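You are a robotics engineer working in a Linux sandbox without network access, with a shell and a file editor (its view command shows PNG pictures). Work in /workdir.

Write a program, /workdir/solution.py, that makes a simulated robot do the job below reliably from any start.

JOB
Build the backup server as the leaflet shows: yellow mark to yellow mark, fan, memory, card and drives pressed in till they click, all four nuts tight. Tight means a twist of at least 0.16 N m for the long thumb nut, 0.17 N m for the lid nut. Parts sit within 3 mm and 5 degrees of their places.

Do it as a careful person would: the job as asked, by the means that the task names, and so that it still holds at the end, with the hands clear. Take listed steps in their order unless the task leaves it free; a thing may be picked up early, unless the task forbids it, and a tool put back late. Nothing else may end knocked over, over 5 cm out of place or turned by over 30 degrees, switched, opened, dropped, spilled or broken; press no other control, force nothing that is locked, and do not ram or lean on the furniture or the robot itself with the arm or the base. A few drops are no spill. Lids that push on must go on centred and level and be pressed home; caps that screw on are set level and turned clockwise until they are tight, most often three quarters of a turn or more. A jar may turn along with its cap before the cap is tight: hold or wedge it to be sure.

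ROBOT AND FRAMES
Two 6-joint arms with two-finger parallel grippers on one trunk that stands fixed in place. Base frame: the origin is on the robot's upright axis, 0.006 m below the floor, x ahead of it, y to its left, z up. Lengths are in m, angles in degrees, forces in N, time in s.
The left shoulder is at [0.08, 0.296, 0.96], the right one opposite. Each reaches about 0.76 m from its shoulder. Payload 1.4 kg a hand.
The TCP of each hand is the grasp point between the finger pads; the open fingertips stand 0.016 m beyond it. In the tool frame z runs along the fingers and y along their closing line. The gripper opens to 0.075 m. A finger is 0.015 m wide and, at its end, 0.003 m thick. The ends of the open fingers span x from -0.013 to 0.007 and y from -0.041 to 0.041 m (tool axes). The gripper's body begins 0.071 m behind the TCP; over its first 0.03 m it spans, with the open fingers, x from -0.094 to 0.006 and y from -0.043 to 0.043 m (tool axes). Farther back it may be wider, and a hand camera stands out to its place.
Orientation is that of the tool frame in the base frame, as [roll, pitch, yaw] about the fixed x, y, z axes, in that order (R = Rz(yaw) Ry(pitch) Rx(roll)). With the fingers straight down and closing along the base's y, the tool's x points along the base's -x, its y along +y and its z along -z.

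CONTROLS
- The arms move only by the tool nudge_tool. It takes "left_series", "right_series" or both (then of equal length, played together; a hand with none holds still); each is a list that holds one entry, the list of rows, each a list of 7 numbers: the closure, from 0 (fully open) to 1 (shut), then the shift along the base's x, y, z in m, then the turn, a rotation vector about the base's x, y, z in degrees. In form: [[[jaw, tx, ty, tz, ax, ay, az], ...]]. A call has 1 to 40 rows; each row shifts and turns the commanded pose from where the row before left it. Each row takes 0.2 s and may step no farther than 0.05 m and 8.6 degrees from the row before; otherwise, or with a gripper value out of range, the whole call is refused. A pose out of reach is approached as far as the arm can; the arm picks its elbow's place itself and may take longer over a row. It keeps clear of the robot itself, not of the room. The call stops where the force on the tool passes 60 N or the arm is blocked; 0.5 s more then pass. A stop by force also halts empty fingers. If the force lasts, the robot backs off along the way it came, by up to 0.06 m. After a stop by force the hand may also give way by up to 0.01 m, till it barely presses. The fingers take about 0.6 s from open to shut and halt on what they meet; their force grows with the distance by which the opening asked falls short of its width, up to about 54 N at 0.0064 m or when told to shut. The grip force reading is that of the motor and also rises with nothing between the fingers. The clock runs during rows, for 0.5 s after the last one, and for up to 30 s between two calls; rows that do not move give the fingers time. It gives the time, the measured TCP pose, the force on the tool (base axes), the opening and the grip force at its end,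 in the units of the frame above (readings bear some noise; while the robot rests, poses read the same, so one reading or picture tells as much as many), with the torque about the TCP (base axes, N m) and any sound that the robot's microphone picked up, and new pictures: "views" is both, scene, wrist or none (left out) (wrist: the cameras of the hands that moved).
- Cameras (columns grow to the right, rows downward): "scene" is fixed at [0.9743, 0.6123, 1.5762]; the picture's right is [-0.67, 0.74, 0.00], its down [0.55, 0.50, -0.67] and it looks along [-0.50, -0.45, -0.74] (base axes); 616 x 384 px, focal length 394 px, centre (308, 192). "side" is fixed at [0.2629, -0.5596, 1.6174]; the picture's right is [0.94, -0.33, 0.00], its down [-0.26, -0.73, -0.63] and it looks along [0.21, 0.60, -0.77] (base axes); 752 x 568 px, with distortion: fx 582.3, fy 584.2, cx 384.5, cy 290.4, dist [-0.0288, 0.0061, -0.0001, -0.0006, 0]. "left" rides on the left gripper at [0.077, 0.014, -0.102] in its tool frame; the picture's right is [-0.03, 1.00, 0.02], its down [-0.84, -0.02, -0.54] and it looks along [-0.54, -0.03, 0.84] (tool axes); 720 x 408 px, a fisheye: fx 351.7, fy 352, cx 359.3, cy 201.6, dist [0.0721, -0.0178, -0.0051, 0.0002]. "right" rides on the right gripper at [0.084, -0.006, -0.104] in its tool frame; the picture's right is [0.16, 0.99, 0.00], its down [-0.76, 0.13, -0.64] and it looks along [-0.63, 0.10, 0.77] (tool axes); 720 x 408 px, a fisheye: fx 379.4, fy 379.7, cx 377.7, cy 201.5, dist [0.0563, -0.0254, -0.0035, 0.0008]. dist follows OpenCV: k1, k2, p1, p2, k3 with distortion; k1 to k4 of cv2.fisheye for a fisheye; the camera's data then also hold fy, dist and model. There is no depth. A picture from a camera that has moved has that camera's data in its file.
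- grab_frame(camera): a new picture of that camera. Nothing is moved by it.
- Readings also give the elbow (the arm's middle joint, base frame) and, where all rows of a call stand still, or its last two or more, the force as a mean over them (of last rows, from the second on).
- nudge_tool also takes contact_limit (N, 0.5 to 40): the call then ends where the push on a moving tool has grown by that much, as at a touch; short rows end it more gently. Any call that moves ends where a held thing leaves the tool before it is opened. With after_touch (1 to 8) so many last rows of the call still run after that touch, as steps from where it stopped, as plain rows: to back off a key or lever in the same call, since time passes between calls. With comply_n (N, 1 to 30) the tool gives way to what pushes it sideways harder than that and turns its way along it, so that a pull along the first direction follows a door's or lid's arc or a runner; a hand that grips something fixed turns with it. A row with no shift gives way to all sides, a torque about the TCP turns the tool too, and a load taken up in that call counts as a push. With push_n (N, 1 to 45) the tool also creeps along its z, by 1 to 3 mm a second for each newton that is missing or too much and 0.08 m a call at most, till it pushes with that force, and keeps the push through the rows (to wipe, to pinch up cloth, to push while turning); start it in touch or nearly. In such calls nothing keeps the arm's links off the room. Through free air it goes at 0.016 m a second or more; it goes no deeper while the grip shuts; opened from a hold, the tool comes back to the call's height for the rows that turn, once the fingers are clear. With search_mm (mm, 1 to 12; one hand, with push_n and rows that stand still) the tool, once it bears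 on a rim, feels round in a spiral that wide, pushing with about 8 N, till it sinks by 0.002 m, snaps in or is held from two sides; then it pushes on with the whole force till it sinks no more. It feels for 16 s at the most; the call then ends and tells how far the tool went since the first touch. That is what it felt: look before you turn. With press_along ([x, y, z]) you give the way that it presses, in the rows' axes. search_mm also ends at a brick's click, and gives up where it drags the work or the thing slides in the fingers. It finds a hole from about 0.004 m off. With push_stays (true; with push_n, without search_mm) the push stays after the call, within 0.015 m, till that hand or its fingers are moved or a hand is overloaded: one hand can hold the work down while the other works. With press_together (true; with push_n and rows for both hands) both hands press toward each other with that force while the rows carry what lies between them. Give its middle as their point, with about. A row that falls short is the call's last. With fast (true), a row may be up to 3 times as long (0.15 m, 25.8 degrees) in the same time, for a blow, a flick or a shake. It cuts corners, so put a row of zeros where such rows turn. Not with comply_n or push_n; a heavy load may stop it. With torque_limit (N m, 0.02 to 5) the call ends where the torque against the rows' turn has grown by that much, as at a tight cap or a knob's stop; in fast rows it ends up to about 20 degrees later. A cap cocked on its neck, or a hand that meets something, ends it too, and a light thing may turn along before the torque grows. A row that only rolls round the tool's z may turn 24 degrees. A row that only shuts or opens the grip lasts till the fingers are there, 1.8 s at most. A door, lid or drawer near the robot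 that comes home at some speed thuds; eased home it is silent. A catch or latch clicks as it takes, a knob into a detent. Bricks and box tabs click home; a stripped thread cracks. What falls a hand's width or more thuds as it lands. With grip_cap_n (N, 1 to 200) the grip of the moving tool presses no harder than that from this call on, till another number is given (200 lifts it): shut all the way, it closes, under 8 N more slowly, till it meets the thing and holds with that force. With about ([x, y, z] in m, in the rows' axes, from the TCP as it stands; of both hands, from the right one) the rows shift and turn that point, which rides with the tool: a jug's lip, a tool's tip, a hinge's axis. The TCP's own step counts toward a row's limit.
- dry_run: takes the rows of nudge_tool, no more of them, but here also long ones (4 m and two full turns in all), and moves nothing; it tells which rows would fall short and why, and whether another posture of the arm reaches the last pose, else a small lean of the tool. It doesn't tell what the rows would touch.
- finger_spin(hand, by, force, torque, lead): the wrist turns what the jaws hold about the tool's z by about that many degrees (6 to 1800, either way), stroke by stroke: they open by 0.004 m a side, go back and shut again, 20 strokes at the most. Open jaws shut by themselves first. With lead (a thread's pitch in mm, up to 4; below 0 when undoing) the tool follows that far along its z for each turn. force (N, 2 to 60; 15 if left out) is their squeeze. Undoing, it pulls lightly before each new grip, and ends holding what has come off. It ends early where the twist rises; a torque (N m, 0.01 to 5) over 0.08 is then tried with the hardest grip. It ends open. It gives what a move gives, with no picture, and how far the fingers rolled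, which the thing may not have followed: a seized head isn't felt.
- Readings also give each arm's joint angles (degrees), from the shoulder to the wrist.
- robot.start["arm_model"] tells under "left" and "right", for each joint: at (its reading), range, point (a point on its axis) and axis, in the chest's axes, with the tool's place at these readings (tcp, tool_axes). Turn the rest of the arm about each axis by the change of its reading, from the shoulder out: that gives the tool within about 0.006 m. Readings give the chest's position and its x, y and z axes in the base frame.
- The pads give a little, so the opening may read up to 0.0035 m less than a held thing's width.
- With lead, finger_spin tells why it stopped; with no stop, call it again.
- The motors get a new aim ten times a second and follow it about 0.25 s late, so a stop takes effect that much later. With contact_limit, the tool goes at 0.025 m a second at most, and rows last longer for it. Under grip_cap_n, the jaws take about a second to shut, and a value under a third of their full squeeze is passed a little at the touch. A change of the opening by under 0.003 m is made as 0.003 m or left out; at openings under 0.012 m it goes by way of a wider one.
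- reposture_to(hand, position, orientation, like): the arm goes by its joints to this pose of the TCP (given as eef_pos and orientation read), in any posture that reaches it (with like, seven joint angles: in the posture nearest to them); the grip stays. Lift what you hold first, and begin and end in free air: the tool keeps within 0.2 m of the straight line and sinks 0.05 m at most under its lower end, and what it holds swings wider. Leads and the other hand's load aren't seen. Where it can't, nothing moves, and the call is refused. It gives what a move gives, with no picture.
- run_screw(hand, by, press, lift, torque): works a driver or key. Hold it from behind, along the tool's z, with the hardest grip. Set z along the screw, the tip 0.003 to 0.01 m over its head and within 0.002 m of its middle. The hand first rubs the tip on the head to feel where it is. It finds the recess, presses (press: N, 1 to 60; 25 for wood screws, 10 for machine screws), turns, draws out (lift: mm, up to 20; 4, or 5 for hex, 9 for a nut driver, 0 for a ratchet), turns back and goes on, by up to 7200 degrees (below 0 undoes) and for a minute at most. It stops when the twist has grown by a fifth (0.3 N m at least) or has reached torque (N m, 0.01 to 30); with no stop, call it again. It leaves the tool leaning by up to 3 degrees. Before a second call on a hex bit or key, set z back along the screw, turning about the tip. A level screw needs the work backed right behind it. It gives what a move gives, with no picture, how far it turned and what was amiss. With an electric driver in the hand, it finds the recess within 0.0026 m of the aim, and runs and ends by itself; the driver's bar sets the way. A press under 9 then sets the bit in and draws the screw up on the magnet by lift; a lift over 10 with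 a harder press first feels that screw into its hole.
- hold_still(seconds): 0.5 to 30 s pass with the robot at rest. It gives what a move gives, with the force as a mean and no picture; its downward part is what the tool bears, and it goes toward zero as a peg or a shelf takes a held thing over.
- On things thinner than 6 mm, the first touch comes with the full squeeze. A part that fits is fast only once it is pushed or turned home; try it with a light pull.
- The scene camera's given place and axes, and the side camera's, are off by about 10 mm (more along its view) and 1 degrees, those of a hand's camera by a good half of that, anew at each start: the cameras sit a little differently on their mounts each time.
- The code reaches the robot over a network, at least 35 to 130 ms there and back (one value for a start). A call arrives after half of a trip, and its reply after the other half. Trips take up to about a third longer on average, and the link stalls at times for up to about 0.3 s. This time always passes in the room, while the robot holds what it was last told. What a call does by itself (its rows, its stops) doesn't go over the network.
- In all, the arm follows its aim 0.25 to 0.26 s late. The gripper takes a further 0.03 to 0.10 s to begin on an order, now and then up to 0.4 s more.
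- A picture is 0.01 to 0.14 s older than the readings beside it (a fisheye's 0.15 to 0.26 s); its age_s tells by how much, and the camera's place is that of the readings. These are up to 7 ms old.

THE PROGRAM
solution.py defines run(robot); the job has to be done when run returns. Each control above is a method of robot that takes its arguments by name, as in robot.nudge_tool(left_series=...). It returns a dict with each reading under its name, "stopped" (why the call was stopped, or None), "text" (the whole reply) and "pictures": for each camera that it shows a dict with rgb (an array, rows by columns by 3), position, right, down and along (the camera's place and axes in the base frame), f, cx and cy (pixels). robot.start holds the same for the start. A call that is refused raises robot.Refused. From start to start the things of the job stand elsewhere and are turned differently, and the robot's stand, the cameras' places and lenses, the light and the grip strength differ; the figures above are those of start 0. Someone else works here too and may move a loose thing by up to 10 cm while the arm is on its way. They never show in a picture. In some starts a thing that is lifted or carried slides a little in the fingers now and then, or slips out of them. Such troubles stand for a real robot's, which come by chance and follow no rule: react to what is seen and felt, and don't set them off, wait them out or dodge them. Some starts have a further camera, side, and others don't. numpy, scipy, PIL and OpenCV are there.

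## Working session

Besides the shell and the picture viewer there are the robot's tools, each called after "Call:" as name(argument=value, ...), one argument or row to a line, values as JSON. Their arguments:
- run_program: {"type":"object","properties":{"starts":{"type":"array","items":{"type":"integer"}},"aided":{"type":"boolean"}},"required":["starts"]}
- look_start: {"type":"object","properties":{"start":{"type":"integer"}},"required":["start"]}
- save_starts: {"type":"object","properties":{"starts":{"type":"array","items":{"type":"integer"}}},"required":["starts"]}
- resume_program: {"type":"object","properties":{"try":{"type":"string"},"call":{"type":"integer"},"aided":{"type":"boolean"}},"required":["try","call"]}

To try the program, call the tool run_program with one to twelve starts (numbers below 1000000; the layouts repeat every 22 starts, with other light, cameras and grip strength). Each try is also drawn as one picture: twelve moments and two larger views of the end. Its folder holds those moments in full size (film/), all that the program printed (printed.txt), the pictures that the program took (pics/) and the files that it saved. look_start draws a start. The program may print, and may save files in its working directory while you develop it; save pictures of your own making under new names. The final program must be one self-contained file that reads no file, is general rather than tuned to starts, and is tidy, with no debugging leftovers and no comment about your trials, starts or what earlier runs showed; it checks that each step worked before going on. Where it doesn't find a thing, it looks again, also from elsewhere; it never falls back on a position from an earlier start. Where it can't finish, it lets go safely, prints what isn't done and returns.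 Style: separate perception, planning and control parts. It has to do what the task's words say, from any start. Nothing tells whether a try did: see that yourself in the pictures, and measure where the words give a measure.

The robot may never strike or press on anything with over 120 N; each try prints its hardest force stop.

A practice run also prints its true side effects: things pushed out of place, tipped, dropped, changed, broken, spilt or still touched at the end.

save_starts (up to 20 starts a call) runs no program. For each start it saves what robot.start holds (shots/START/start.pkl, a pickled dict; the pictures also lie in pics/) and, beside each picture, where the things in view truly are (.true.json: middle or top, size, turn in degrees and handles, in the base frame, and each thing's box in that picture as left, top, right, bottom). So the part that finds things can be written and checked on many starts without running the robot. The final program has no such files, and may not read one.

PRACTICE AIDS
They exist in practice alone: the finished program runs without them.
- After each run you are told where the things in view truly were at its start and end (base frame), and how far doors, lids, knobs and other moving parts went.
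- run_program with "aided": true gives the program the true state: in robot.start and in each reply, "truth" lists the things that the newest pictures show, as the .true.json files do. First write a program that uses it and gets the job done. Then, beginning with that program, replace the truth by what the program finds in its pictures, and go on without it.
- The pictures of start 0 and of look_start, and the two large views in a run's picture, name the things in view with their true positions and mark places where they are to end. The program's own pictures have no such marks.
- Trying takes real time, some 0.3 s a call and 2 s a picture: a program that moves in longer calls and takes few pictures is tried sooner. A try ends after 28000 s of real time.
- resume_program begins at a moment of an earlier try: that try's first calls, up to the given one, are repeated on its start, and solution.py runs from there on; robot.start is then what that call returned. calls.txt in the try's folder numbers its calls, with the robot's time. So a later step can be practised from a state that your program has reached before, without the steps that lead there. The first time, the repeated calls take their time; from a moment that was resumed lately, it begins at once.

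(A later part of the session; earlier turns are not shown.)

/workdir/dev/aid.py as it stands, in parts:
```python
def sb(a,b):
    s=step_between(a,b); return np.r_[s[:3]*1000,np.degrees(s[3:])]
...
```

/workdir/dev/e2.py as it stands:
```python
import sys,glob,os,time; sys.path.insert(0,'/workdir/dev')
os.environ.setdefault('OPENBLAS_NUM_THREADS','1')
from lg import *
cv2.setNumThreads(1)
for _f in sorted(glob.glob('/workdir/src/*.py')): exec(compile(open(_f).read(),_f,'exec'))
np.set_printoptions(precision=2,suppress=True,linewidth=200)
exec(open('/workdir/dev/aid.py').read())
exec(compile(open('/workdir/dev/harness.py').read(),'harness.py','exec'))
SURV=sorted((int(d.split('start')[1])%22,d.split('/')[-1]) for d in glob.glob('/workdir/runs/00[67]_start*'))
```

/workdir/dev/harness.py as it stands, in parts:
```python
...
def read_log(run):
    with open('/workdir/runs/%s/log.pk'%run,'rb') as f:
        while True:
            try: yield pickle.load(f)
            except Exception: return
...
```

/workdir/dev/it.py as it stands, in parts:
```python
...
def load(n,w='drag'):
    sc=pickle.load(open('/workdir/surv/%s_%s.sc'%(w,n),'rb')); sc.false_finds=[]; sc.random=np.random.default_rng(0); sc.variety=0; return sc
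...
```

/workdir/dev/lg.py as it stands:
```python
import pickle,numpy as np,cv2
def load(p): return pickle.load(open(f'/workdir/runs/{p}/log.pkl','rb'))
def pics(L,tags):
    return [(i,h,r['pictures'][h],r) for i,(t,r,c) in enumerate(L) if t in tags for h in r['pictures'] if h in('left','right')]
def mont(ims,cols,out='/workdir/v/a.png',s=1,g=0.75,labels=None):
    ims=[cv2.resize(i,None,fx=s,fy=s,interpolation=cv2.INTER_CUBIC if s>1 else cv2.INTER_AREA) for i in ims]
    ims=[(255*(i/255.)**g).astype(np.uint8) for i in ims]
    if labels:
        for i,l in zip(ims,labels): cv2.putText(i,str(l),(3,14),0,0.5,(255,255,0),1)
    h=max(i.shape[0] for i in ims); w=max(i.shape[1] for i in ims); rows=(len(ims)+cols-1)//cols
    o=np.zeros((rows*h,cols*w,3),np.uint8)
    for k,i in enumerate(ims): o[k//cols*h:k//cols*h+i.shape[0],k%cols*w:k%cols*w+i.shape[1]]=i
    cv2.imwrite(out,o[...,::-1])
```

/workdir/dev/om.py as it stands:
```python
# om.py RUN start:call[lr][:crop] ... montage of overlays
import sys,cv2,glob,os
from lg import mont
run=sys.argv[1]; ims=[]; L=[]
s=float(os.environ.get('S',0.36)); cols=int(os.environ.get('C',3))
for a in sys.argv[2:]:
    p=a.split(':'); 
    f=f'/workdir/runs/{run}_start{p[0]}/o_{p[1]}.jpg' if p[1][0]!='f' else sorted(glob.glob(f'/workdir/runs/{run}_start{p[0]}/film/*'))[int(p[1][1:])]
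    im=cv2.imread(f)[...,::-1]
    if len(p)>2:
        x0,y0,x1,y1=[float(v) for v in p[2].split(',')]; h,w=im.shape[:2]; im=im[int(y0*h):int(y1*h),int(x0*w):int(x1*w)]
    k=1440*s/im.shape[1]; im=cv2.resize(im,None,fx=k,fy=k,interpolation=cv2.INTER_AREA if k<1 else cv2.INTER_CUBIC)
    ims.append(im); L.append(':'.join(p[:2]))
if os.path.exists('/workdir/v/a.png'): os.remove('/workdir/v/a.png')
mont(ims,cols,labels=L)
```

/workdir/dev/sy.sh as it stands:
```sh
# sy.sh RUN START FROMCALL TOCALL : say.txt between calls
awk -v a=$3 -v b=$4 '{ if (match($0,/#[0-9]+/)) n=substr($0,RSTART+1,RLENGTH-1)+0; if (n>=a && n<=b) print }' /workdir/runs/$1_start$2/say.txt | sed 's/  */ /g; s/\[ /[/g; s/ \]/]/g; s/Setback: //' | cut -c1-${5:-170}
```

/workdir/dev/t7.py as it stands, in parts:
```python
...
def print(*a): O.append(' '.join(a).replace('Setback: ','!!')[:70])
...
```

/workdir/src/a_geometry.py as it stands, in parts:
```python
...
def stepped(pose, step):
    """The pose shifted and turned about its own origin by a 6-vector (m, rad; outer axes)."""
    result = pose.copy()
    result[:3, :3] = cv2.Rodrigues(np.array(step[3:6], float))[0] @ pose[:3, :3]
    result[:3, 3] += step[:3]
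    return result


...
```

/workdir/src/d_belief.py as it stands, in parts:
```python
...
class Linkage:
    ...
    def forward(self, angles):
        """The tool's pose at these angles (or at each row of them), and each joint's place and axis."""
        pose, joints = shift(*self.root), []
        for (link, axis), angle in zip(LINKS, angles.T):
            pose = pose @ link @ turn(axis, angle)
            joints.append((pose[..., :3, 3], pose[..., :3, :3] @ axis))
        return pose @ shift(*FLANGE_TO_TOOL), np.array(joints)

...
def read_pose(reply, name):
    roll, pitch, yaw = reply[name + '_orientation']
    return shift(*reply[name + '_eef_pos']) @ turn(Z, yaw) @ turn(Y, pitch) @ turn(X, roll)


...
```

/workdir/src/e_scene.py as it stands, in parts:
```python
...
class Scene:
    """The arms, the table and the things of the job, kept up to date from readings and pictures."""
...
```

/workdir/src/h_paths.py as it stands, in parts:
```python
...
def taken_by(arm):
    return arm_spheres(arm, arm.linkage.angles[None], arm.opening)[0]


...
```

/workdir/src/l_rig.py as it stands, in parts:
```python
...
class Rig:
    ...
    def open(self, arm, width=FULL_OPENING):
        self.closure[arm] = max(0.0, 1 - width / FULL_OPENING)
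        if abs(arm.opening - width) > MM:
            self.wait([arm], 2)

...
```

View /workdir/v/a.png

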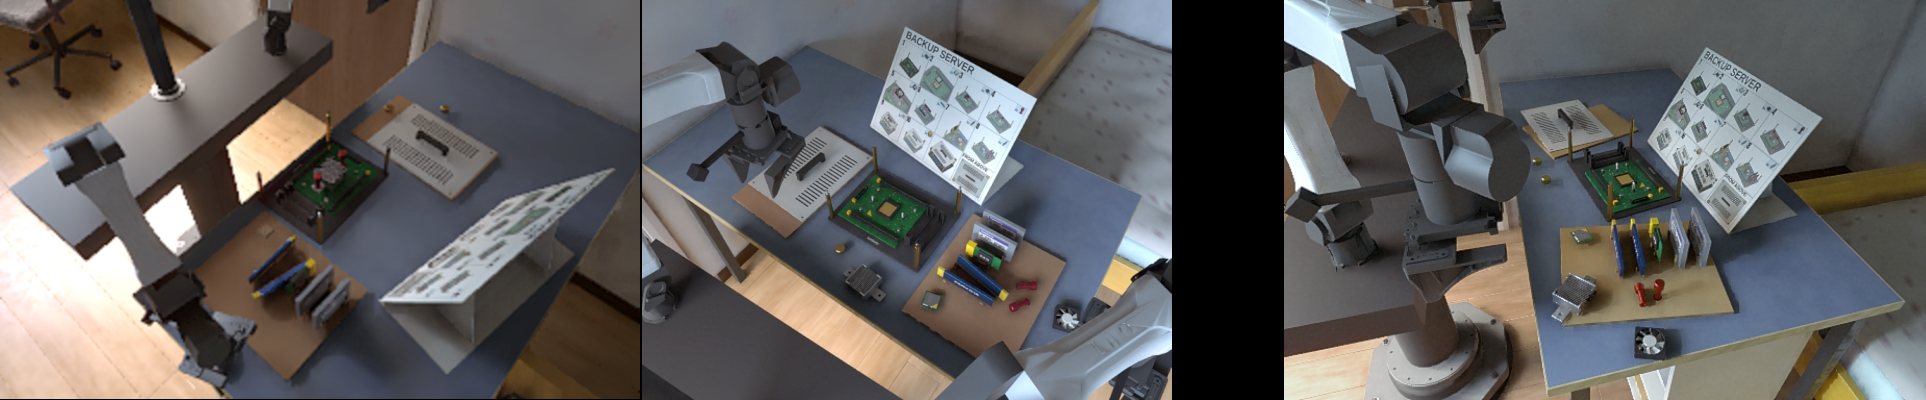

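```bash
cd /workdir/dev; cat > tmp.py <<'EOF'
from e2 import *
import json
ims=[]
for run,cam in ('017_start85','scene'),('017_start87','side'),('017_start73','scene'):
    r=next(read_log(run))[2]; sc=Scene(r); p=r['pictures'][cam]; im=p['rgb'].copy()
    Rm=np.array([p['right'],p['down'],p['along']]); 
    for a in sc.arms:
        J=a.linkage.forward(a.linkage.angles)[1]; fl,ax=J[4]
        S=[(*(fl-ax*d),.04) for d in(.068,)]+list(taken_by(a)[-7:])
        for k,s in enumerate(S):
            c=Rm@(np.array(s[:3])-p['position'])
            if c[2]>.05: cv2.circle(im,(int(p['cx']+p['f']*c[0]/c[2]),int(p['cy']+p['f']*c[1]/c[2])),int(p['f']*s[3]/c[2]),(255,0,0) if k<1 else (0,255,0))
    ims.append(cv2.resize(im,None,fx=384/im.shape[0],fy=384/im.shape[0],interpolation=cv2.INTER_AREA))
mont(ims,3)
L=set()
for f in glob.glob('/workdir/shots/*/pics/*.true.json'):
    d=json.load(open(f)); d=d if isinstance(d,list) else d.get('things',d)
    for t in d:
        if 'door' in t['name']: L.add((int(f.split('/')[3])%22,*np.round(t['centre'][:2],2).tolist()))
print(sorted(L))
EOF
python tmp.py; sh sy.sh 017 81 195 358 200 | grep -v -e look -e vantage | tail -32
```

```text
[]
 twist 0 T 0.08>0.25 lag [-0.4 -0.1 1.4 -0.4 0.2 1.9] h -1.9 grip 49.6 t 499.5
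 twist 0 T 0.25>0.25 lag [-0.6 0. 1.1 -0.5 0.2 1.5] h -1.9 grip 50.1 t 500.4
 twist 0 T 0.25>0.18 lag [-0.4 -0.3 1.3 -0.3 -0.1 1.8] h -1.9 grip 49.8 t 501.2
 twist 0 T 0.18>0.24 lag [-0.5 0. 1.1 -0.6 0.1 1.7] h -1.9 grip 50.8 t 501.9
 #277 nudge_tool stopped in row 12 (right hand): the held thing left the tool; the commanded pose is now the measured one | 
!! stopped in row 12 (right hand): the held thing left the tool.
 twist 195 T -0.02>0.14 lag [-0.3 0.5 -3.8 1.3 -0. 1.] h 3.1 grip 22.6 t 529.6
 #294 nudge_tool stopped in row 13 (right hand): the held thing left the tool; the commanded pose is now the measured one | 
!! stopped in row 13 (right hand): the held thing left the tool.
* survey #315 scale 0.958
== checkpoint survey call 315 t 592.1 cpu 73
 twist 195 T 0.01>0.25 lag [-0.7 0.9 -2.7 1. 1. 1.9] h 2.9 grip 26.4 t 616.9
 twist 0 T -0.03>0.25 lag [-0.8 -0.1 -1.3 -0.1 0.2 2.] h 2.4 grip 49.9 t 625.4
 twist 0 T 0.25>0.28 lag [-0.6 -0.1 -0.8 -0.2 0.1 2.1] h 2.4 grip 50.2 t 626.1
 twist 0 T 0.28>0.25 lag [-0.9 -0.1 -1.3 -0.2 0.3 2.3] h 2.4 grip 50.2 t 626.9
 twist 0 T 0.25>0.22 lag [-0.9 -0.1 -1.1 -0.4 0.1 2.4] h 2.4 grip 49.4 t 627.7
 twist 0 T 0.22>0.29 lag [-0.8 -0.1 -1. -0.2 0.2 2.4] h 2.4 grip 50.4 t 628.4
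 twist 0 T 0.29>0.27 lag [-0.9 -0.3 -1.2 -0.4 0.4 2.7] h 2.4 grip 50.4 t 629.2
 twist 0 T 0.27>0.28 lag [-1.1 -0.1 -1.4 -0.3 0.2 2.7] h 2.4 grip 50.2 t 630.0
 twist 0 T 0.28>0.34 lag [-1.1 -0.1 -1.3 -0.4 0.4 2.9] h 2.4 grip 49.8 t 630.7
 twist 195 T 0.01>0.27 lag [-0.4 1. 0.1 1.4 0.4 1.5] h 2.4 grip 24.5 t 639.4
 twist 0 T -0.03>0.21 lag [-0.9 0.3 -0.1 -0. -0.1 1.8] h 1.9 grip 50.0 t 647.8
 twist 0 T 0.21>0.25 lag [-0.7 0.1 0.3 -0.1 -0.1 2.] h 1.9 grip 49.8 t 648.6
 twist 0 T 0.25>0.26 lag [-0.6 0.3 0.1 -0.2 -0.3 1.9] h 1.9 grip 50.2 t 649.5
 twist 0 T 0.26>0.24 lag [-0.6 -0.4 -0.3 -0.3 -0.1 2.] h 1.9 grip 50.0 t 650.2
 twist 0 T 0.24>0.31 lag [-0.9 0.2 -0.2 -0.2 -0.2 1.9] h 1.9 grip 50.2 t 651.0
 twist 0 T 0.31>0.24 lag [-0.5 -0.4 -0.4 -0.2 0.1 2.4] h 1.9 grip 50.3 t 651.8
 twist 0 T 0.24>0.40 lag [-0.5 -0.5 -0.5 -0.6 0.1 2.6] h 1.9 grip 49.7 t 652.5
* => nut est 0.1 -0.5 0.6 true [-0.8 -0.3 0.1 -46. 0.] click False
== checkpoint p2 call 358 t 657.4 cpu 74
* STEP 3 long thumb nut
* pick #358 nut r(lean 0 off 0 wedge 0) slant 1
```

View /workdir/v/a.png

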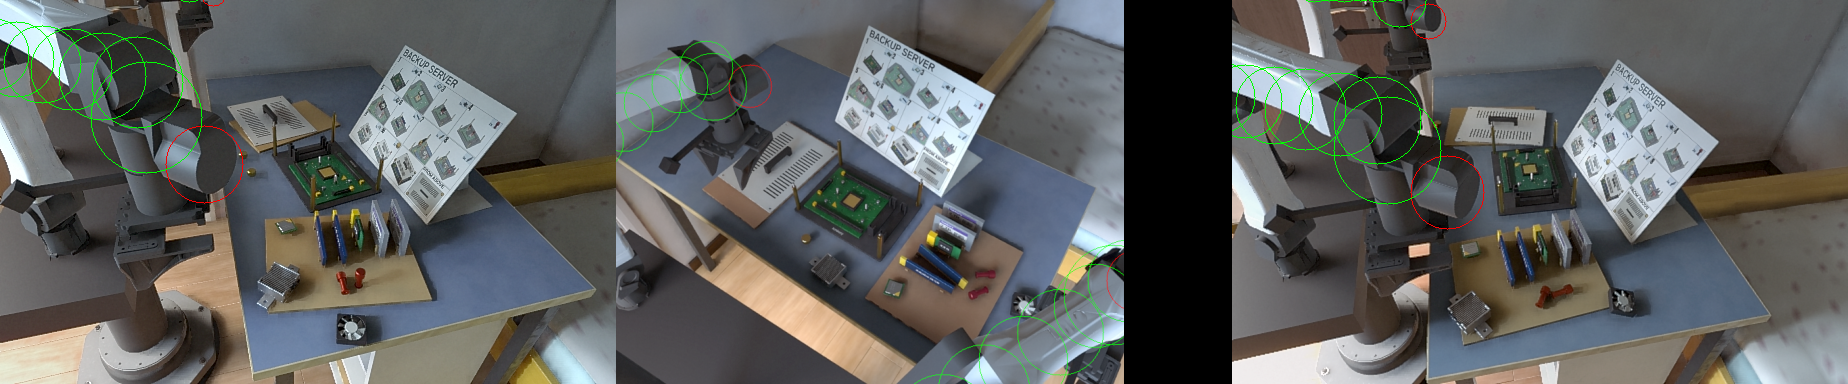

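```bash
cd /workdir/dev; cat > tw.py <<'EOF'
import re,sys,glob
for f in sorted(glob.glob('/workdir/runs/%s_start*/say.txt'%sys.argv[1])):
    o=''; last=None
    for l in open(f):
        m=re.search(r'twist (\d+) T \S+>(\S+) .* h (\S+) grip (\S+)',l)
        if l.startswith('* STEP') and 'nut' in l: o+='\n %s: '%l.split()[2]; last=None
        if m:
            a,T,h=int(m[1]),round(100*float(m[2])),m[3]
            if last is None: o+='[%d h%s]'%(a,h)
            o+=(' %d'%T if a else ('(g%.0f '%float(m[4]) if last!=0 else ',')+'%d'%T); last=a
        elif 'left the tool' in l: o+=' LEFT'; last=None
        elif l.startswith('* => nut'): v=l.split('true')[1].replace('[',' ').replace(']',' ').split(); o+=' <z%s y%s>'%(v[2],v[3]); last=None
    print(f.split('/')[-2],o)
EOF
python tw.py 017
```

```text
017_start66 
 2:  <z5.2 y47.>[210 h4.5] 9 8 4 11 5 5 10 8 8 8 10 11(g54 26,19,18,17,20,17,28,27 21(g54 19,24,20,21,23,24,21,13 22(g54 25,18,21,30,27,32,36 <z-0.2 y7.>
 3: 
017_start70 
 2:  <z6.5 y107.>[195 h5.0] 3 9 8 6 5 3 4 8 4 4 4 7 28(g58 17,16,17,28,25,28,31,31 19(g58 29,21,28,37 <z0.5 y-81.>
 3:  <z6.5 y103.>[120 h3.9] 8 8 6 8 8 3 3 9 11 7 7 11 8 7 5 8 17 20(g58 18,14,13,21,26,27,22,20 22(g58 22,20,17,19,26,28,27,34 17(g59 29,24,24,37 <z0.5 y-171.>
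017_start71 
 2:  <z5.5 y-77.>[195 h5.4] 12 13 10 8 7 6 6 9 13 6 12 12 14 18 LEFT LEFT
 3:  <z5.5 y141.>[210 h5.7] 7 7 9 11 6 9 8 7 6 11 7 23(g50 28,15,19,17,28,21,31,26 17 23(g50 22,20,18,24,24,25,24,18 17(g50 17,25,25,24,23,35 <z0.6 y134.>
017_start73 
 2:  <z3.7 y-42.>[210 h3.7] 14 10 7 8 8 11 8 14 16 15 15(g51 20,8,7,3,9,4,11,9 16(g51 41 <z-0.1 y-176.>
 3:  <z3.7 y-19.>[210 h3.3] 9 10 8 9 10 14 17 15 21(g51 20,18,19,15,20,15,17,32 24(g51 30,19,21,29,30,27,30,32 14(g51 12,10,15,19,24,26,27,36 <z-0.1 y62.>
 11:  <z2.3 y6.>[195 h1.3] 8 9 10 9 10 8 11(g50 41 <z-0.6 y96.>
 12:  <z2.3 y-166.>[210 h1.2] 4 5 7 8 4 26(g51 23,37 <z-0.6 y-70.>
017_start74 
 2:  <z6.5 y-91.>[210 h5.7] 6 7 8 6 9 4 5 8 7 11 9 9 41(g51 26,27,26,28,48 <z-0.2 y-43.>
 3:  <z6.5 y135.>[210 h5.0] 6 7 9 8 4 8 13 8 8 7 33(g51 25,22,29,28,23,29,29,28 34(g51 26,32,31,34,35 <z0.7 y101.>
 11:  <z2.3 y-101.>[210 h1.4] 8 9 11 9 9 35(g51 45 <z-0.6 y100.>
 12:  <z2.3 y-51.>[135 h0.2] 7 9 11 10 13 8(g51 4,5,4,5,8,8,9,7 6(g51 7,4,3,11,3,8,10,15 48(g51 45 <z-0.6 y155.> <z-0.6 y155.> <z-0.6 y155.> <z-0.6 y155.>
017_start81 
 2:  <z6.4 y113.>[195 h4.2] 9 11 11 10 7 10 10 10 9 8 12 12 24(g50 23,25,11,8,25,25,18,24 LEFT LEFT[195 h3.1] 14 LEFT LEFT[195 h2.9] 25(g50 25,28,25,22,29,27,28,34 27(g50 21,25,26,24,31,24,40 <z0.1 y-46.>
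 3:  <z6.4 y46.>[210 h4.9] 6 10 12 3 4 8 8 8 5 21(g50 8,18,18,20,20,23,28,25 LEFT LEFT[210 h3.6] 19 LEFT LEFT[210 h3.7] 22 16 24(g50 20,17,20,20,27,19,18,29 24(g50 20,21,21,24,22,31,38 <z1.1 y-150.> LEFT
 11:  <z4.1 y89.>[195 h1.7] 9 14 9 9 9 9 13(g50 11,12,16,11,29,22,25,39 <z-0.1 y41.>
 12: 
017_start85 
 2:  <z4.6 y58.>[195 h3.3] 4 4 11 10 10 7 10 3 8 25(g55 23,18,27,26,31,32,43 <z-0.2 y-113.>
 3:  <z4.6 y-157.>[210 h3.3] 5 7 3 9 7 6 21(g55 13,10,20,17,21,25,17,24 24(g56 16,18,21,31,22,28,25,38 <z0.8 y9.>
 11:  <z3.1 y-141.>[210 h-0.9] 9 10(g55 9,8,6,4,0,3,5,6 9(g55 7,5,7,9,9,15,6,8 6(g55 6,6,5,4,10,10,9,9 <z1.2 y-32.>[210 h-2.2] 3(g55 8,9,5,4,1,9,4,6 <z0.2 y78.> <z0.2 y78.> <z0.2 y78.>
017_start87 
 2:  <z5.6 y21.>[195 h4.1] 10 6 11 11 6 8 8 5 9 9 5 8 23(g53 17,18,20,23,22,25,22,35 <z-0.1 y-139.>
 3:  <z5.6 y-82.>[210 h5.1] 8 7 7 9 5 9 4 8 11 21(g53 14,17,19,17,26,16,20,19 28(g53 18,20,22,26,22,24,21,28 LEFT LEFT[210 h4.0] 22 27(g53 22,20,22,33,26,21,26,30 LEFT LEFT LEFT LEFT
 11: 
```

```bash
cd /workdir/dev; cat > tmp.py <<'EOF'
from e2 import *
for run,a,b in ('017_start81',190,560),('017_start87',460,660):
    last=None;o=[]
    for n,(name,kw,r) in enumerate(read_log(run)):
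        if n>b: break
        if n>a and r.get('truth'):
            v=[(t['yaw'],t['centre'][2]) for t in r['truth'] if t['name']=='long thumb nut' and t['centre'][2]>.78]
            if v!=last: o.append((n,v)); last=v
            T=[t for t in r['truth'] if t['name']=='long thumb nut']
    print(run,o)
print(T[0])
# lag vs torque
for run,a,b,h in ('017_start81',255,280,'right'),('017_start74',1000,1019,'right'):
    cmd=None
    for n,(name,kw,r) in enumerate(read_log(run)):
        if n>b: break
        if cmd is None or r.get('stopped'): cmd=read_pose(r,h)
        elif h+'_series' in kw:
            for row in kw[h+'_series'][0]: cmd=stepped(cmd,np.array(row[1:])/TO_ROW)
        if n>a: print(n,len(kw.get(h+'_series',[[]])[0]),'rot %.0f'%sum(x[6] for x in kw.get(h+'_series',[[]])[0]),sb(cmd,read_pose(r,h)).round(1),r[h+'_wrist_torque'],r[h+'_grip_width'],r[h+'_gripper_force'])
EOF
python tmp.py
```

```text
017_start81 [(191, [(29.0, 0.795)]), (204, [(179.0, 0.795)]), (210, [(-31.0, 0.794)]), (214, [(120.0, 0.794)]), (220, [(-89.0, 0.793)]), (224, [(61.0, 0.793)]), (228, [(-147.0, 0.792)]), (233, [(4.0, 0.792)]), (237, [(154.0, 0.791)]), (242, [(-54.0, 0.791)]), (245, [(-55.0, 0.791)]), (246, [(96.0, 0.791)]), (252, [(-113.0, 0.79)]), (256, [(38.0, 0.79)]), (260, [(-84.0, 0.789)]), (261, [(-85.0, 0.789)]), (266, [(-86.0, 0.789)]), (267, [(-87.0, 0.789)]), (268, [(-89.0, 0.789)]), (269, [(-90.0, 0.789)]), (270, [(-92.0, 0.789)]), (271, [(-94.0, 0.789)]), (272, [(-95.0, 0.789)]), (273, [(-97.0, 0.789)]), (277, [(-101.0, 0.789)]), (288, [(-107.0, 0.789)]), (294, [(-110.0, 0.789)]), (324, [(-115.0, 0.789)]), (331, [(-116.0, 0.789)]), (332, [(-117.0, 0.789)]), (333, [(-118.0, 0.789)]), (334, [(-119.0, 0.789)]), (335, [(-121.0, 0.789)]), (336, [(-122.0, 0.789)]), (337, [(-123.0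, 0.789)]), (342, [(-126.0, 0.789)]), (349, [(-127.0, 0.789)]), (352, [(-128.0, 0.789)]), (354, [(-129.0, 0.789)]), (355, [(-130.0, 0.789)]), (372, [(-130.0, 0.789), (-94.0, 0.808)]), (374, [(-130.0, 0.789), (-39.0, 0.83)]), (377, [(-130.0, 0.789), (-38.0, 0.81)]), (378, [(-130.0, 0.789), (-38.0, 0.807)]), (381, [(-130.0, 0.789), (-38.0, 0.805)]), (382, [(-130.0, 0.789), (-38.0, 0.803)]), (384, [(-130.0, 0.789), (-38.0, 0.802)]), (386, [(-130.0, 0.789), (-38.0, 0.801)]), (387, [(-130.0, 0.789), (-38.0, 0.798)]), (388, [(-130.0, 0.789), (-38.0, 0.795)]), (404, [(-130.0, 0.789), (96.0, 0.795)]), (405, [(-130.0, 0.789), (95.0, 0.795)]), (410, [(-130.0, 0.789), (-129.0, 0.794)]), (415, [(-130.0, 0.789), (6.0, 0.794)]), (421, [(-130.0, 0.789), (142.0, 0.793)]), (425, [(-130.0, 0.789), (-83.0, 0.793)]), (426, [(-129.0, 0.789), (-83.0, 0.793)]), (429, [(-129.0, 0.789), (53.0, 0.792)]), (433, [(-129.0, 0.789), (-172.0, 0.792)]), (436, [(-130.0, 0.789), (-172.0, 0.792)]), (437, [(-130.0, 0.789), (-36.0, 0.791)]), (441, [(-130.0, 0.789), (99.0, 0.791)]), (446, [(-130.0, 0.789), (-121.0, 0.79)]), (450, [(-130.0, 0.789), (-123.0, 0.79)]), (451, [(-130.0, 0.789), (-124.0, 0.79)]), (452, [(-130.0, 0.789), (-126.0, 0.79)]), (453, [(-130.0, 0.789), (-128.0, 0.79)]), (454, [(-130.0, 0.789), (-130.0, 0.79)]), (455, [(-130.0, 0.789), (-134.0, 0.79)]), (456, [(-130.0, 0.789), (-139.0, 0.79)]), (457, [(-130.0, 0.789), (-146.0, 0.79)]), (461, [(-130.0, 0.789), (-165.0, 0.79)]), (472, [(-130.0, 0.789), (-175.0, 0.79)]), (473, [(-130.0, 0.789), (-174.0, 0.79)]), (478, [(-130.0, 0.789), (-179.0, 0.79)]), (509, [(-130.0, 0.789), (172.0, 0.79)]), (515, [(-130.0, 0.789), (164.0, 0.79)]), (519, [(-130.0, 0.789), (157.0, 0.79)]), (525, [(-130.0, 0.789), (156.0, 0.79)]), (526, [(-130.0, 0.789), (155.0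, 0.79)]), (527, [(-130.0, 0.789), (153.0, 0.79)]), (528, [(-130.0, 0.789), (152.0, 0.79)]), (529, [(-130.0, 0.789), (150.0, 0.79)]), (530, [(-130.0, 0.789), (148.0, 0.79)]), (531, [(-130.0, 0.789), (147.0, 0.79)]), (532, [(-130.0, 0.789), (146.0, 0.79)]), (537, [(-130.0, 0.789), (140.0, 0.79)]), (543, [(-130.0, 0.789), (139.0, 0.79)]), (544, [(-130.0, 0.789), (138.0, 0.79)]), (545, [(-130.0, 0.789), (137.0, 0.79)]), (546, [(-130.0, 0.789), (135.0, 0.79)]), (547, [(-130.0, 0.789), (133.0, 0.79)]), (548, [(-130.0, 0.789), (130.0, 0.79)]), (549, [(-130.0, 0.789), (126.0, 0.79)])]
017_start87 [(461, [(128.0, 0.788), (-174.0, 0.801)]), (463, [(128.0, 0.788), (-175.0, 0.801)]), (465, [(128.0, 0.788), (-175.0, 0.808)]), (468, [(128.0, 0.788), (-175.0, 0.807)]), (469, [(128.0, 0.788), (-175.0, 0.801)]), (470, [(128.0, 0.788), (-175.0, 0.802)]), (473, [(128.0, 0.788), (-176.0, 0.802)]), (474, [(128.0, 0.788), (-175.0, 0.8)]), (475, [(128.0, 0.788), (-176.0, 0.8)]), (477, [(128.0, 0.788), (-173.0, 0.801)]), (478, [(128.0, 0.788), (-177.0, 0.8)]), (480, [(128.0, 0.788), (-176.0, 0.8)]), (482, [(128.0, 0.788), (-176.0, 0.812)]), (484, [(128.0, 0.788), (-176.0, 0.814)]), (485, [(128.0, 0.788), (-175.0, 0.812)]), (488, [(128.0, 0.788), (-175.0, 0.803)]), (490, [(128.0, 0.788), (-175.0, 0.799)]), (491, [(128.0, 0.788), (-175.0, 0.794)]), (507, [(128.0, 0.788), (-37.0, 0.794)]), (508, [(128.0, 0.788), (-38.0, 0.794)]), (513, [(128.0, 0.788), (99.0, 0.793)]), (517, [(128.0, 0.788), (-124.0, 0.793)]), (520, [(128.0, 0.788), (-123.0, 0.793)]), (521, [(128.0, 0.788), (13.0, 0.792)]), (525, [(128.0, 0.788), (150.0, 0.792)]), (526, [(128.0, 0.788), (149.0, 0.792)]), (528, [(128.0, 0.788), (150.0, 0.792)]), (529, [(128.0, 0.788), (-74.0, 0.791)]), (533, [(128.0, 0.788), (62.0, 0.79)]), (539,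 [(128.0, 0.788), (-163.0, 0.79)]), (543, [(128.0, 0.788), (-27.0, 0.789)]), (547, [(128.0, 0.788), (111.0, 0.789)]), (551, [(128.0, 0.788), (110.0, 0.789)]), (552, [(128.0, 0.788), (109.0, 0.789)]), (553, [(128.0, 0.788), (107.0, 0.789)]), (554, [(128.0, 0.788), (106.0, 0.789)]), (555, [(128.0, 0.788), (103.0, 0.789)]), (556, [(128.0, 0.788), (99.0, 0.789)]), (557, [(128.0, 0.788), (94.0, 0.789)]), (558, [(128.0, 0.788), (87.0, 0.789)]), (562, [(128.0, 0.788), (88.0, 0.789)]), (563, [(128.0, 0.788), (37.0, 0.789)]), (568, [(129.0, 0.788), (37.0, 0.789)]), (569, [(129.0, 0.788), (36.0, 0.789)]), (570, [(129.0, 0.788), (35.0, 0.789)]), (571, [(129.0, 0.788), (33.0, 0.789)]), (572, [(129.0, 0.788), (31.0, 0.789)]), (573, [(129.0, 0.788), (29.0, 0.789)]), (574, [(129.0, 0.788), (25.0, 0.789)]), (575, [(129.0, 0.788), (21.0, 0.789)]), (576, [(129.0, 0.788), (14.0, 0.789)]), (580, [(128.0, 0.788), (9.0, 0.789)]), (611, [(128.0, 0.788), (3.0, 0.789)]), (617, [(128.0, 0.788), (-2.0, 0.789)]), (621, [(128.0, 0.788), (-3.0, 0.789)]), (622, [(128.0, 0.788), (-4.0, 0.789)]), (623, [(128.0, 0.788), (-5.0, 0.789)]), (624, [(128.0, 0.788), (-7.0, 0.789)]), (625, [(129.0, 0.788), (-8.0, 0.789)]), (626, [(129.0, 0.788), (-9.0, 0.789)]), (628, [(129.0, 0.788), (-13.0, 0.789)]), (631, [(129.0, 0.788), (-12.0, 0.789)]), (632, [(129.0, 0.788), (-16.0, 0.789)])]
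{'name': 'long thumb nut', 'centre': [0.414, 0.043, 0.788], 'size': [0.019, 0.019, 0.044], 'yaw': 129.0, 'tilt': 0, 'foot_top_z': [0.766, 0.81]}
256 14 rot -210 [ 2.4  1.1  2.5 -0.1 -0.5  1.4] [-0.02, -0.2, 0.12] 0.0161 23.3
257 2 rot 0 [ 0.7  0.6  0.4 -0.3 -0.3  1.2] [-0.04, 0.0, 0.0] 0.0331 0.0
258 15 rot 210 [ 0.3  0.9 -0.6 -0.1  0.2  0.1] [-0.04, 0.05, -0.03] 0.0331 0.2
259 3 rot 0 [-0.2  0.6 -1.  -0.1  0.2  0.6] [0.12, -0.03, -0.01] 0.0161 24.4
260 14 rot -210 [ 2.6  1.2  1.7 -0.3 -0.5  2.5] [0.03, -0.22, 0.24] 0.0161 23.0
261 2 rot 0 [ 1.6  1.1  1.  -0.2 -0.3  1.6] [-0.05, -0.03, 0.08] 0.0331 0.0
262 15 rot 210 [ 0.  -0.9 -1.8 -0.1  0.1  0.4] [-0.01, -0.01, -0.05] 0.0331 0.1
263 1 rot -0 [-1.  -1.1 -1.8 -0.2  0.3  0.5] [0.02, -0.01, -0.01] 0.0331 0.1
264 1 rot -0 [-0.4 -0.9  0.1  0.   0.1  0.5] [-0.01, 0.1, 0.0] 0.0331 0.0
265 3 rot 0 [-1.1 -1.1  0.1 -0.1  0.4  0.8] [-0.01, -0.06, -0.01] 0.0161 50.2
266 1 rot -3 [ 2.3 -0.1  5.7  0.2 -0.5  1.7] [0.15, -0.3, 0.23] 0.0161 49.7
267 1 rot -1 [ 2.1 -0.4  5.9  0.3 -0.4  1.9] [-0.14, -0.03, 0.25] 0.0161 49.5
268 1 rot -1 [ 1.9  0.1  6.   0.2 -0.4  2.2] [-0.13, 0.11, 0.11] 0.0161 50.1
269 1 rot -2 [ 2.4 -0.4  6.1  0.1 -0.4  2. ] [-0.09, 0.16, 0.08] 0.0161 50.2
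270 1 rot -3 [ 1.9 -0.1  5.7 -0.1 -0.4  2.4] [0.0, 0.13, 0.25] 0.0161 49.6
271 1 rot -4 [ 1.7 -0.1  5.4 -0.2 -0.4  2. ] [0.35, -0.24, 0.25] 0.0161 50.1
272 1 rot -5 [ 1.8 -0.6  5.5 -0.1 -0.7  2.3] [-0.08, 0.14, 0.18] 0.0161 49.8
273 1 rot -7 [ 1.7 -0.3  5.3 -0.3 -0.5  2.2] [0.16, -0.09, 0.24] 0.0158 50.8
274 2 rot 0 [ 0.9 -0.3  5.  -0.4 -0.6  1.1] [-0.13, -0.02, 0.08] 0.0329 0.0
275 4 rot 27 [ 0.  -0.2 -0.1 -0.1  0.   0.4] [-0.06, 0.0, -0.07] 0.0329 0.1
276 3 rot 0 [-1.2 -0.7 -0.3 -0.3  0.2  0.7] [-0.09, 0.0, 0.0] 0.0161 23.8
277 14 rot -210 [0. 0. 0. 0. 0. 0.] [-0.04, -0.06, -0.05] 0.0 38.6
278 0 rot 0 [ 0.  -0.1 -0.1  0.1 -0.1 -0.1] [-0.03, -0.03, 0.03] 0.0 38.4
279 2 rot 0 [-0.7 -0.5 -0.5 -0.   0.1 -0.1] [-0.04, -0.04, -0.02] 0.006 0.1
280 4 rot -0 [-2.3 -1.7 -4.  -0.4  0.5 -0. ] [-0.02, -0.06, 0.0] 0.006 0.1
1001 0 rot 0 [-3.8 -5.2 -9.6  1.8  1.2  0.8] [0.02, -0.03, 0.02] 0.0306 0.2
1002 0 rot 0 [-3.8 -5.2 -9.6  1.8  1.2  0.8] [-0.04, -0.02, 0.0] 0.0306 0.1
1003 0 rot 0 [-3.8 -5.2 -9.6  1.8  1.2  0.8] [0.03, 0.01, 0.03] 0.0306 0.1
1004 0 rot 0 [-3.8 -5.2 -9.6  1.8  1.2  0.8] [-0.02, -0.02, 0.09] 0.0306 0.1
1005 0 rot 0 [-3.8 -5.2 -9.6  1.8  1.2  0.8] [-0.03, -0.01, 0.0] 0.0306 0.0
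1006 0 rot 0 [-3.8 -5.2 -9.6  1.8  1.2  0.8] [-0.03, -0.03, 0.02] 0.0306 0.0
1007 0 rot 0 [-3.8 -5.2 -9.6  1.8  1.2  0.8] [0.01, -0.01, 0.03] 0.0306 0.1
1008 0 rot 0 [-3.8 -5.2 -9.6  1.8  1.2  0.8] [0.01, -0.02, -0.01] 0.0306 0.0
1009 0 rot 0 [-3.8 -5.2 -9.6  1.8  1.2  0.8] [0.0, -0.03, 0.01] 0.0306 0.0
1010 0 rot 0 [-3.8 -5.2 -9.6  1.8  1.2  0.8] [-0.02, -0.05, 0.02] 0.0306 0.0
1011 0 rot 0 [-3.8 -5.2 -9.6  1.8  1.2  0.8] [0.0, -0.03, -0.01] 0.0306 0.0
1012 0 rot 0 [-3.8 -5.2 -9.6  1.8  1.2  0.8] [0.05, -0.02, 0.01] 0.0306 0.0
1013 0 rot 0 [-3.8 -5.2 -9.6  1.8  1.2  0.8] [-0.03, -0.04, -0.01] 0.0306 0.0
1014 0 rot 0 [-3.8 -5.2 -9.6  1.8  1.2  0.8] [0.01, -0.03, 0.01] 0.0306 0.0
1015 0 rot 0 [-3.8 -5.2 -9.6  1.8  1.2  0.8] [-0.01, -0.04, -0.01] 0.0306 0.0
1016 0 rot 0 [-3.8 -5.2 -9.6  1.8  1.2  0.8] [0.05, -0.01, 0.04] 0.0306 0.0
1017 0 rot 0 [-3.8 -5.2 -9.6  1.8  1.2  0.8] [-0.02, -0.05, 0.02] 0.0306 0.0
1018 0 rot 0 [-3.8 -5.2 -9.6  1.8  1.2  0.8] [0.0, -0.05, 0.04] 0.0306 0.0
1019 0 rot 0 [-3.8 -5.2 -9.6  1.8  1.2  0.8] [-0.01, -0.01, 0.02] 0.0306 0.1
```

```bash
cd /workdir/dev; sh sy.sh 017 85 1310 1375 170 | head -40; echo; sh sy.sh 017 85 1520 1560 170; S=0.36 python om.py 017 $(ls ../runs/017_start85/o_13[1-3]* ../runs/017_start85/o_155[5-8]* | xargs -n1 basename | sed 's/o_/85:/; s/.jpg//' | (head -4; tail -2)) $(ls ../runs/017_start85/o_155[5-8]* | xargs -n1 basename | sed 's/o_/85:/; s/.jpg//' | tail -2)
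```

```text
 #1310 look l:lid 0.84/177 d0.1 r:lid 0.94/249 d8.1 MISS frame MISS sink
 was [5.4 6.3 34.6] est [3.8 9.6 31.6 1.9 -2.8 -0.2] true [2.5 9.7 38.4 0. 3.]
 #1311 look l:lid 0.84/177 d0.2 r:lid 0.99/236 d0.3 MISS frame MISS sink
 was [3.8 9.6 31.6] est [3.7 9.8 31.6 1.9 -2.8 -0.2] true [2.5 9.7 38.4 0. 3.]
!! the server lid cannot be seen over its seat.
 #1312 look l:lid 0.85/177 d0.2
 vantage True el 35 d 0.28 apart 98 cpu 0.1
== checkpoint ov10 call 1315 t 2206.3 cpu 254
 #1316 look r:frame 0.63/139 d5.2 l:lid 0.82/171 d0.1 r:lid 0.97/156 d1.1 MISS sink
 was [-0.6 2.9 36.6] est [0.1 1.9 37.4 0.3 -1.3 -0.7] true [-2.1 4.7 42.2 0. 1.]
 #1318 look r:frame 0.63/135 d0.8 l:lid 0.82/174 d0.1 r:lid 0.96/162 d0.9 MISS sink
 was [0.5 0.7 28.8] est [-0.1 0.9 28.7 -0.3 -0.2 -0.4] true [-2.1 3.8 34.5 0. 1.]
 #1319 look r:frame 0.61/134 d0.9 l:lid 0.84/172 d0.0 r:lid 0.96/162 d0.1 MISS sink
 was [-0.1 0.9 28.7] est [-0.2 0.9 28.8 -0.3 -0.2 -0.4] true [-2.1 3.8 34.5 0. 1.]
 #1324 look r:frame 0.56/124 d0.4 l:lid 0.85/177 d0.0 r:lid 0.97/171 d1.0 MISS sink
 was [-0.4 -1.5 20.1] est [-0.6 -1.2 19.9 -0.1 0.2 -0.1] true [-2. 1.9 24.9 0. 0.]
 #1329 look r:frame 0.64/129 d0.6 l:lid 0.83/177 d0.1 r:lid 0.94/172 d0.7 MISS sink
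 was [-0.7 -1.7 21.5] est [-0.3 -1.7 20.8 -0.5 0.1 0.] true [-2. 0.9 25.9 1. 1.]
 #1334 look r:frame 0.60/116 d0.3 l:lid 0.82/177 d0.2 r:lid 0.94/185 d0.2 MISS sink
 was [0.3 -0.8 15.5] est [-0.1 0. 14.7 -0.1 -0.2 0.] true [-2. 2.8 20.1 1. 0.]
 strokes 20 z 9.0 7.8 7.4 8.1 8.1 8.0 7.3 8.1 7.5 8.0 7.8 7.0 6.6 6.7 5.4 6.4 5.4 5.2 5.1 4.8
 #1360 look r:frame 0.67/96 d0.4 l:lid 0.81/175 d0.1 r:lid 0.93/192 d1.3 MISS sink
 was [-0.8 1.1 4.8] est [-0.5 -0.4 4.2 -1.6 0.6 -0.7] true [-2. 2.8 10.5 0. 2.]
 #1362 look r:frame 0.60/121 d0.5 l:lid 0.78/175 d0.2 r:lid 0.93/165 d2.1 MISS sink
 was [-1.8 0.9 24.7] est [-1.6 2.1 23.6 -1.3 0.3 -1.] true [-3. 4.7 28.8 -1. 2.]
 #1365 look r:frame 0.62/135 d0.7 l:lid 0.81/175 d0.1 r:lid 0.94/163 d1.9 MISS sink
 was [0.4 -0.9 28.2] est [-1. 0.4 28.2 -0.3 0.1 -0.1] true [-3. 2.8 33.6 0. 0.]
 #1366 look r:frame 0.61/134 d0.7 l:lid 0.85/173 d0.1 r:lid 0.94/160 d0.2 MISS sink
 was [-1. 0.4 28.2] est [-1.1 0.5 28.3 -0.4 0.1 -0.1] true [-3. 2.8 33.6 0. 0.]
 #1371 look r:frame 0.59/130 d0.4 l:lid 0.82/178 d0.1 r:lid 0.95/173 d0.6 MISS sink
 was [0.7 -0.5 20.1] est [0.1 0.5 19.3 0.2 -0.1 -0.1] true [-2. 2.8 24.9 0. 0.]
 strokes 20 z 7.9 7.5 7.5 7.7 7.3 7.0 7.7 6.5 6.8 5.6 5.7 5.6 4.6 5.2 4.0 4.7 3.1 2.7 2.5 2.9

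 #1520 look l:lid 0.89/173 d0.3
 in hand [-0.9 0.1 -0.8 -0.2 -0.2 0.]
 vantage True el 23 d 0.28 apart 94 cpu 0.1
== checkpoint ov10 call 1522 t 2519.3 cpu 280
 #1523 look r:frame 0.54/80 d2.2 l:lid 0.85/175 d0.2 r:lid 0.94/252 d5.2 MISS sink
 was [8.3 5.1 35.6] est [8.9 8.3 31.9 1.7 -2.4 0.6] true [9.4 7. 39.3 1. 3.]
 #1526 look l:lid 0.82/175 d0.2 r:lid 0.99/231 d2.6 MISS frame MISS sink
 was [0.4 0. 25.2] est [-0.7 1.8 23.9 0.2 -0.3 -0.2] true [0.9 1. 32.6 0. 0.]
 #1527 look l:lid 0.84/174 d0.1 r:lid 0.99/227 d0.3 MISS frame MISS sink
 was [-0.7 1.8 23.9] est [-0.8 2. 23.9 0.2 -0.3 -0.2] true [0.9 1. 32.6 0. 0.]
!! the server lid cannot be seen over its seat.
 #1528 look l:lid 0.84/173 d0.2
 vantage True el 50 d 0.28 apart 84 cpu 0.1
== checkpoint ov10 call 1531 t 2533.8 cpu 282
 #1532 look r:frame 0.80/61 d0.1 l:lid 0.80/165 d0.1 r:lid 0.98/245 d2.4 MISS sink
 was [-0.5 1.8 51.5] est [1.4 2.5 51.5 -0.2 0.1 -0.4] true [1.9 2. 57.6 0. 1.]
 #1535 look r:frame 0.76/60 d0.1 l:lid 0.81/172 d0.1 r:lid 0.98/302 d1.2 MISS sink
 was [-0.6 0.2 26.] est [-0. 0.8 26.5 0.1 -0.3 -0.1] true [0. -0. 32.6 0. 1.]
 #1536 look r:frame 0.75/59 d0.1 l:lid 0.83/175 d0.1 r:lid 0.97/303 d0.2 MISS sink
 was [-0. 0.8 26.5] est [0.1 0.8 26.4 0.1 -0.4 -0.1] true [0. -0. 32.6 0. 1.]
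 #1541 look r:frame 0.76/59 d0.1 l:lid 0.82/175 d0.1 r:lid 0.96/307 d1.4 MISS sink
 was [-0.4 -0.1 19.6] est [-0.2 1.1 20. -0. 0. -0.2] true [-0. 1. 26.9 0. 1.]
 #1546 look r:frame 0.75/60 d0.1 l:lid 0.81/175 d0.1 r:lid 0.97/307 d0.7 MISS sink
 was [-0.6 -0. 18.] est [-0.7 0.3 18.3 -0.2 0.1 -0.1] true [-1. -0. 24.9 0. 1.]
 strokes 6 z 4.9 -1.8 -7.7 -7.8 -8.4 -8.1
 #1554 look r:frame 0.67/70 d1.0 l:lid 0.90/165 d0.2 r:lid 0.99/314 d0.9 MISS sink
 was [-1.3 0.5 -8.1] est [0.7 0. -8. 0.5 0. -0.1] true [0. -0. -0. 0. 0.]
 #1558 look r:frame 0.59/69 d0.2 l:lid 0.89/185 d1.7 r:lid 1.00/340 d3.2
* => lid est 0.6 -7.6 0.7 true [-0.9 -1. -0. 0. 0.] click False
== checkpoint p10 call 1558 t 2564.7 cpu 287
* STEP 11 lid nut
* pick #1558 nut l(lean 0 off 0 wedge 0) slant 2
```

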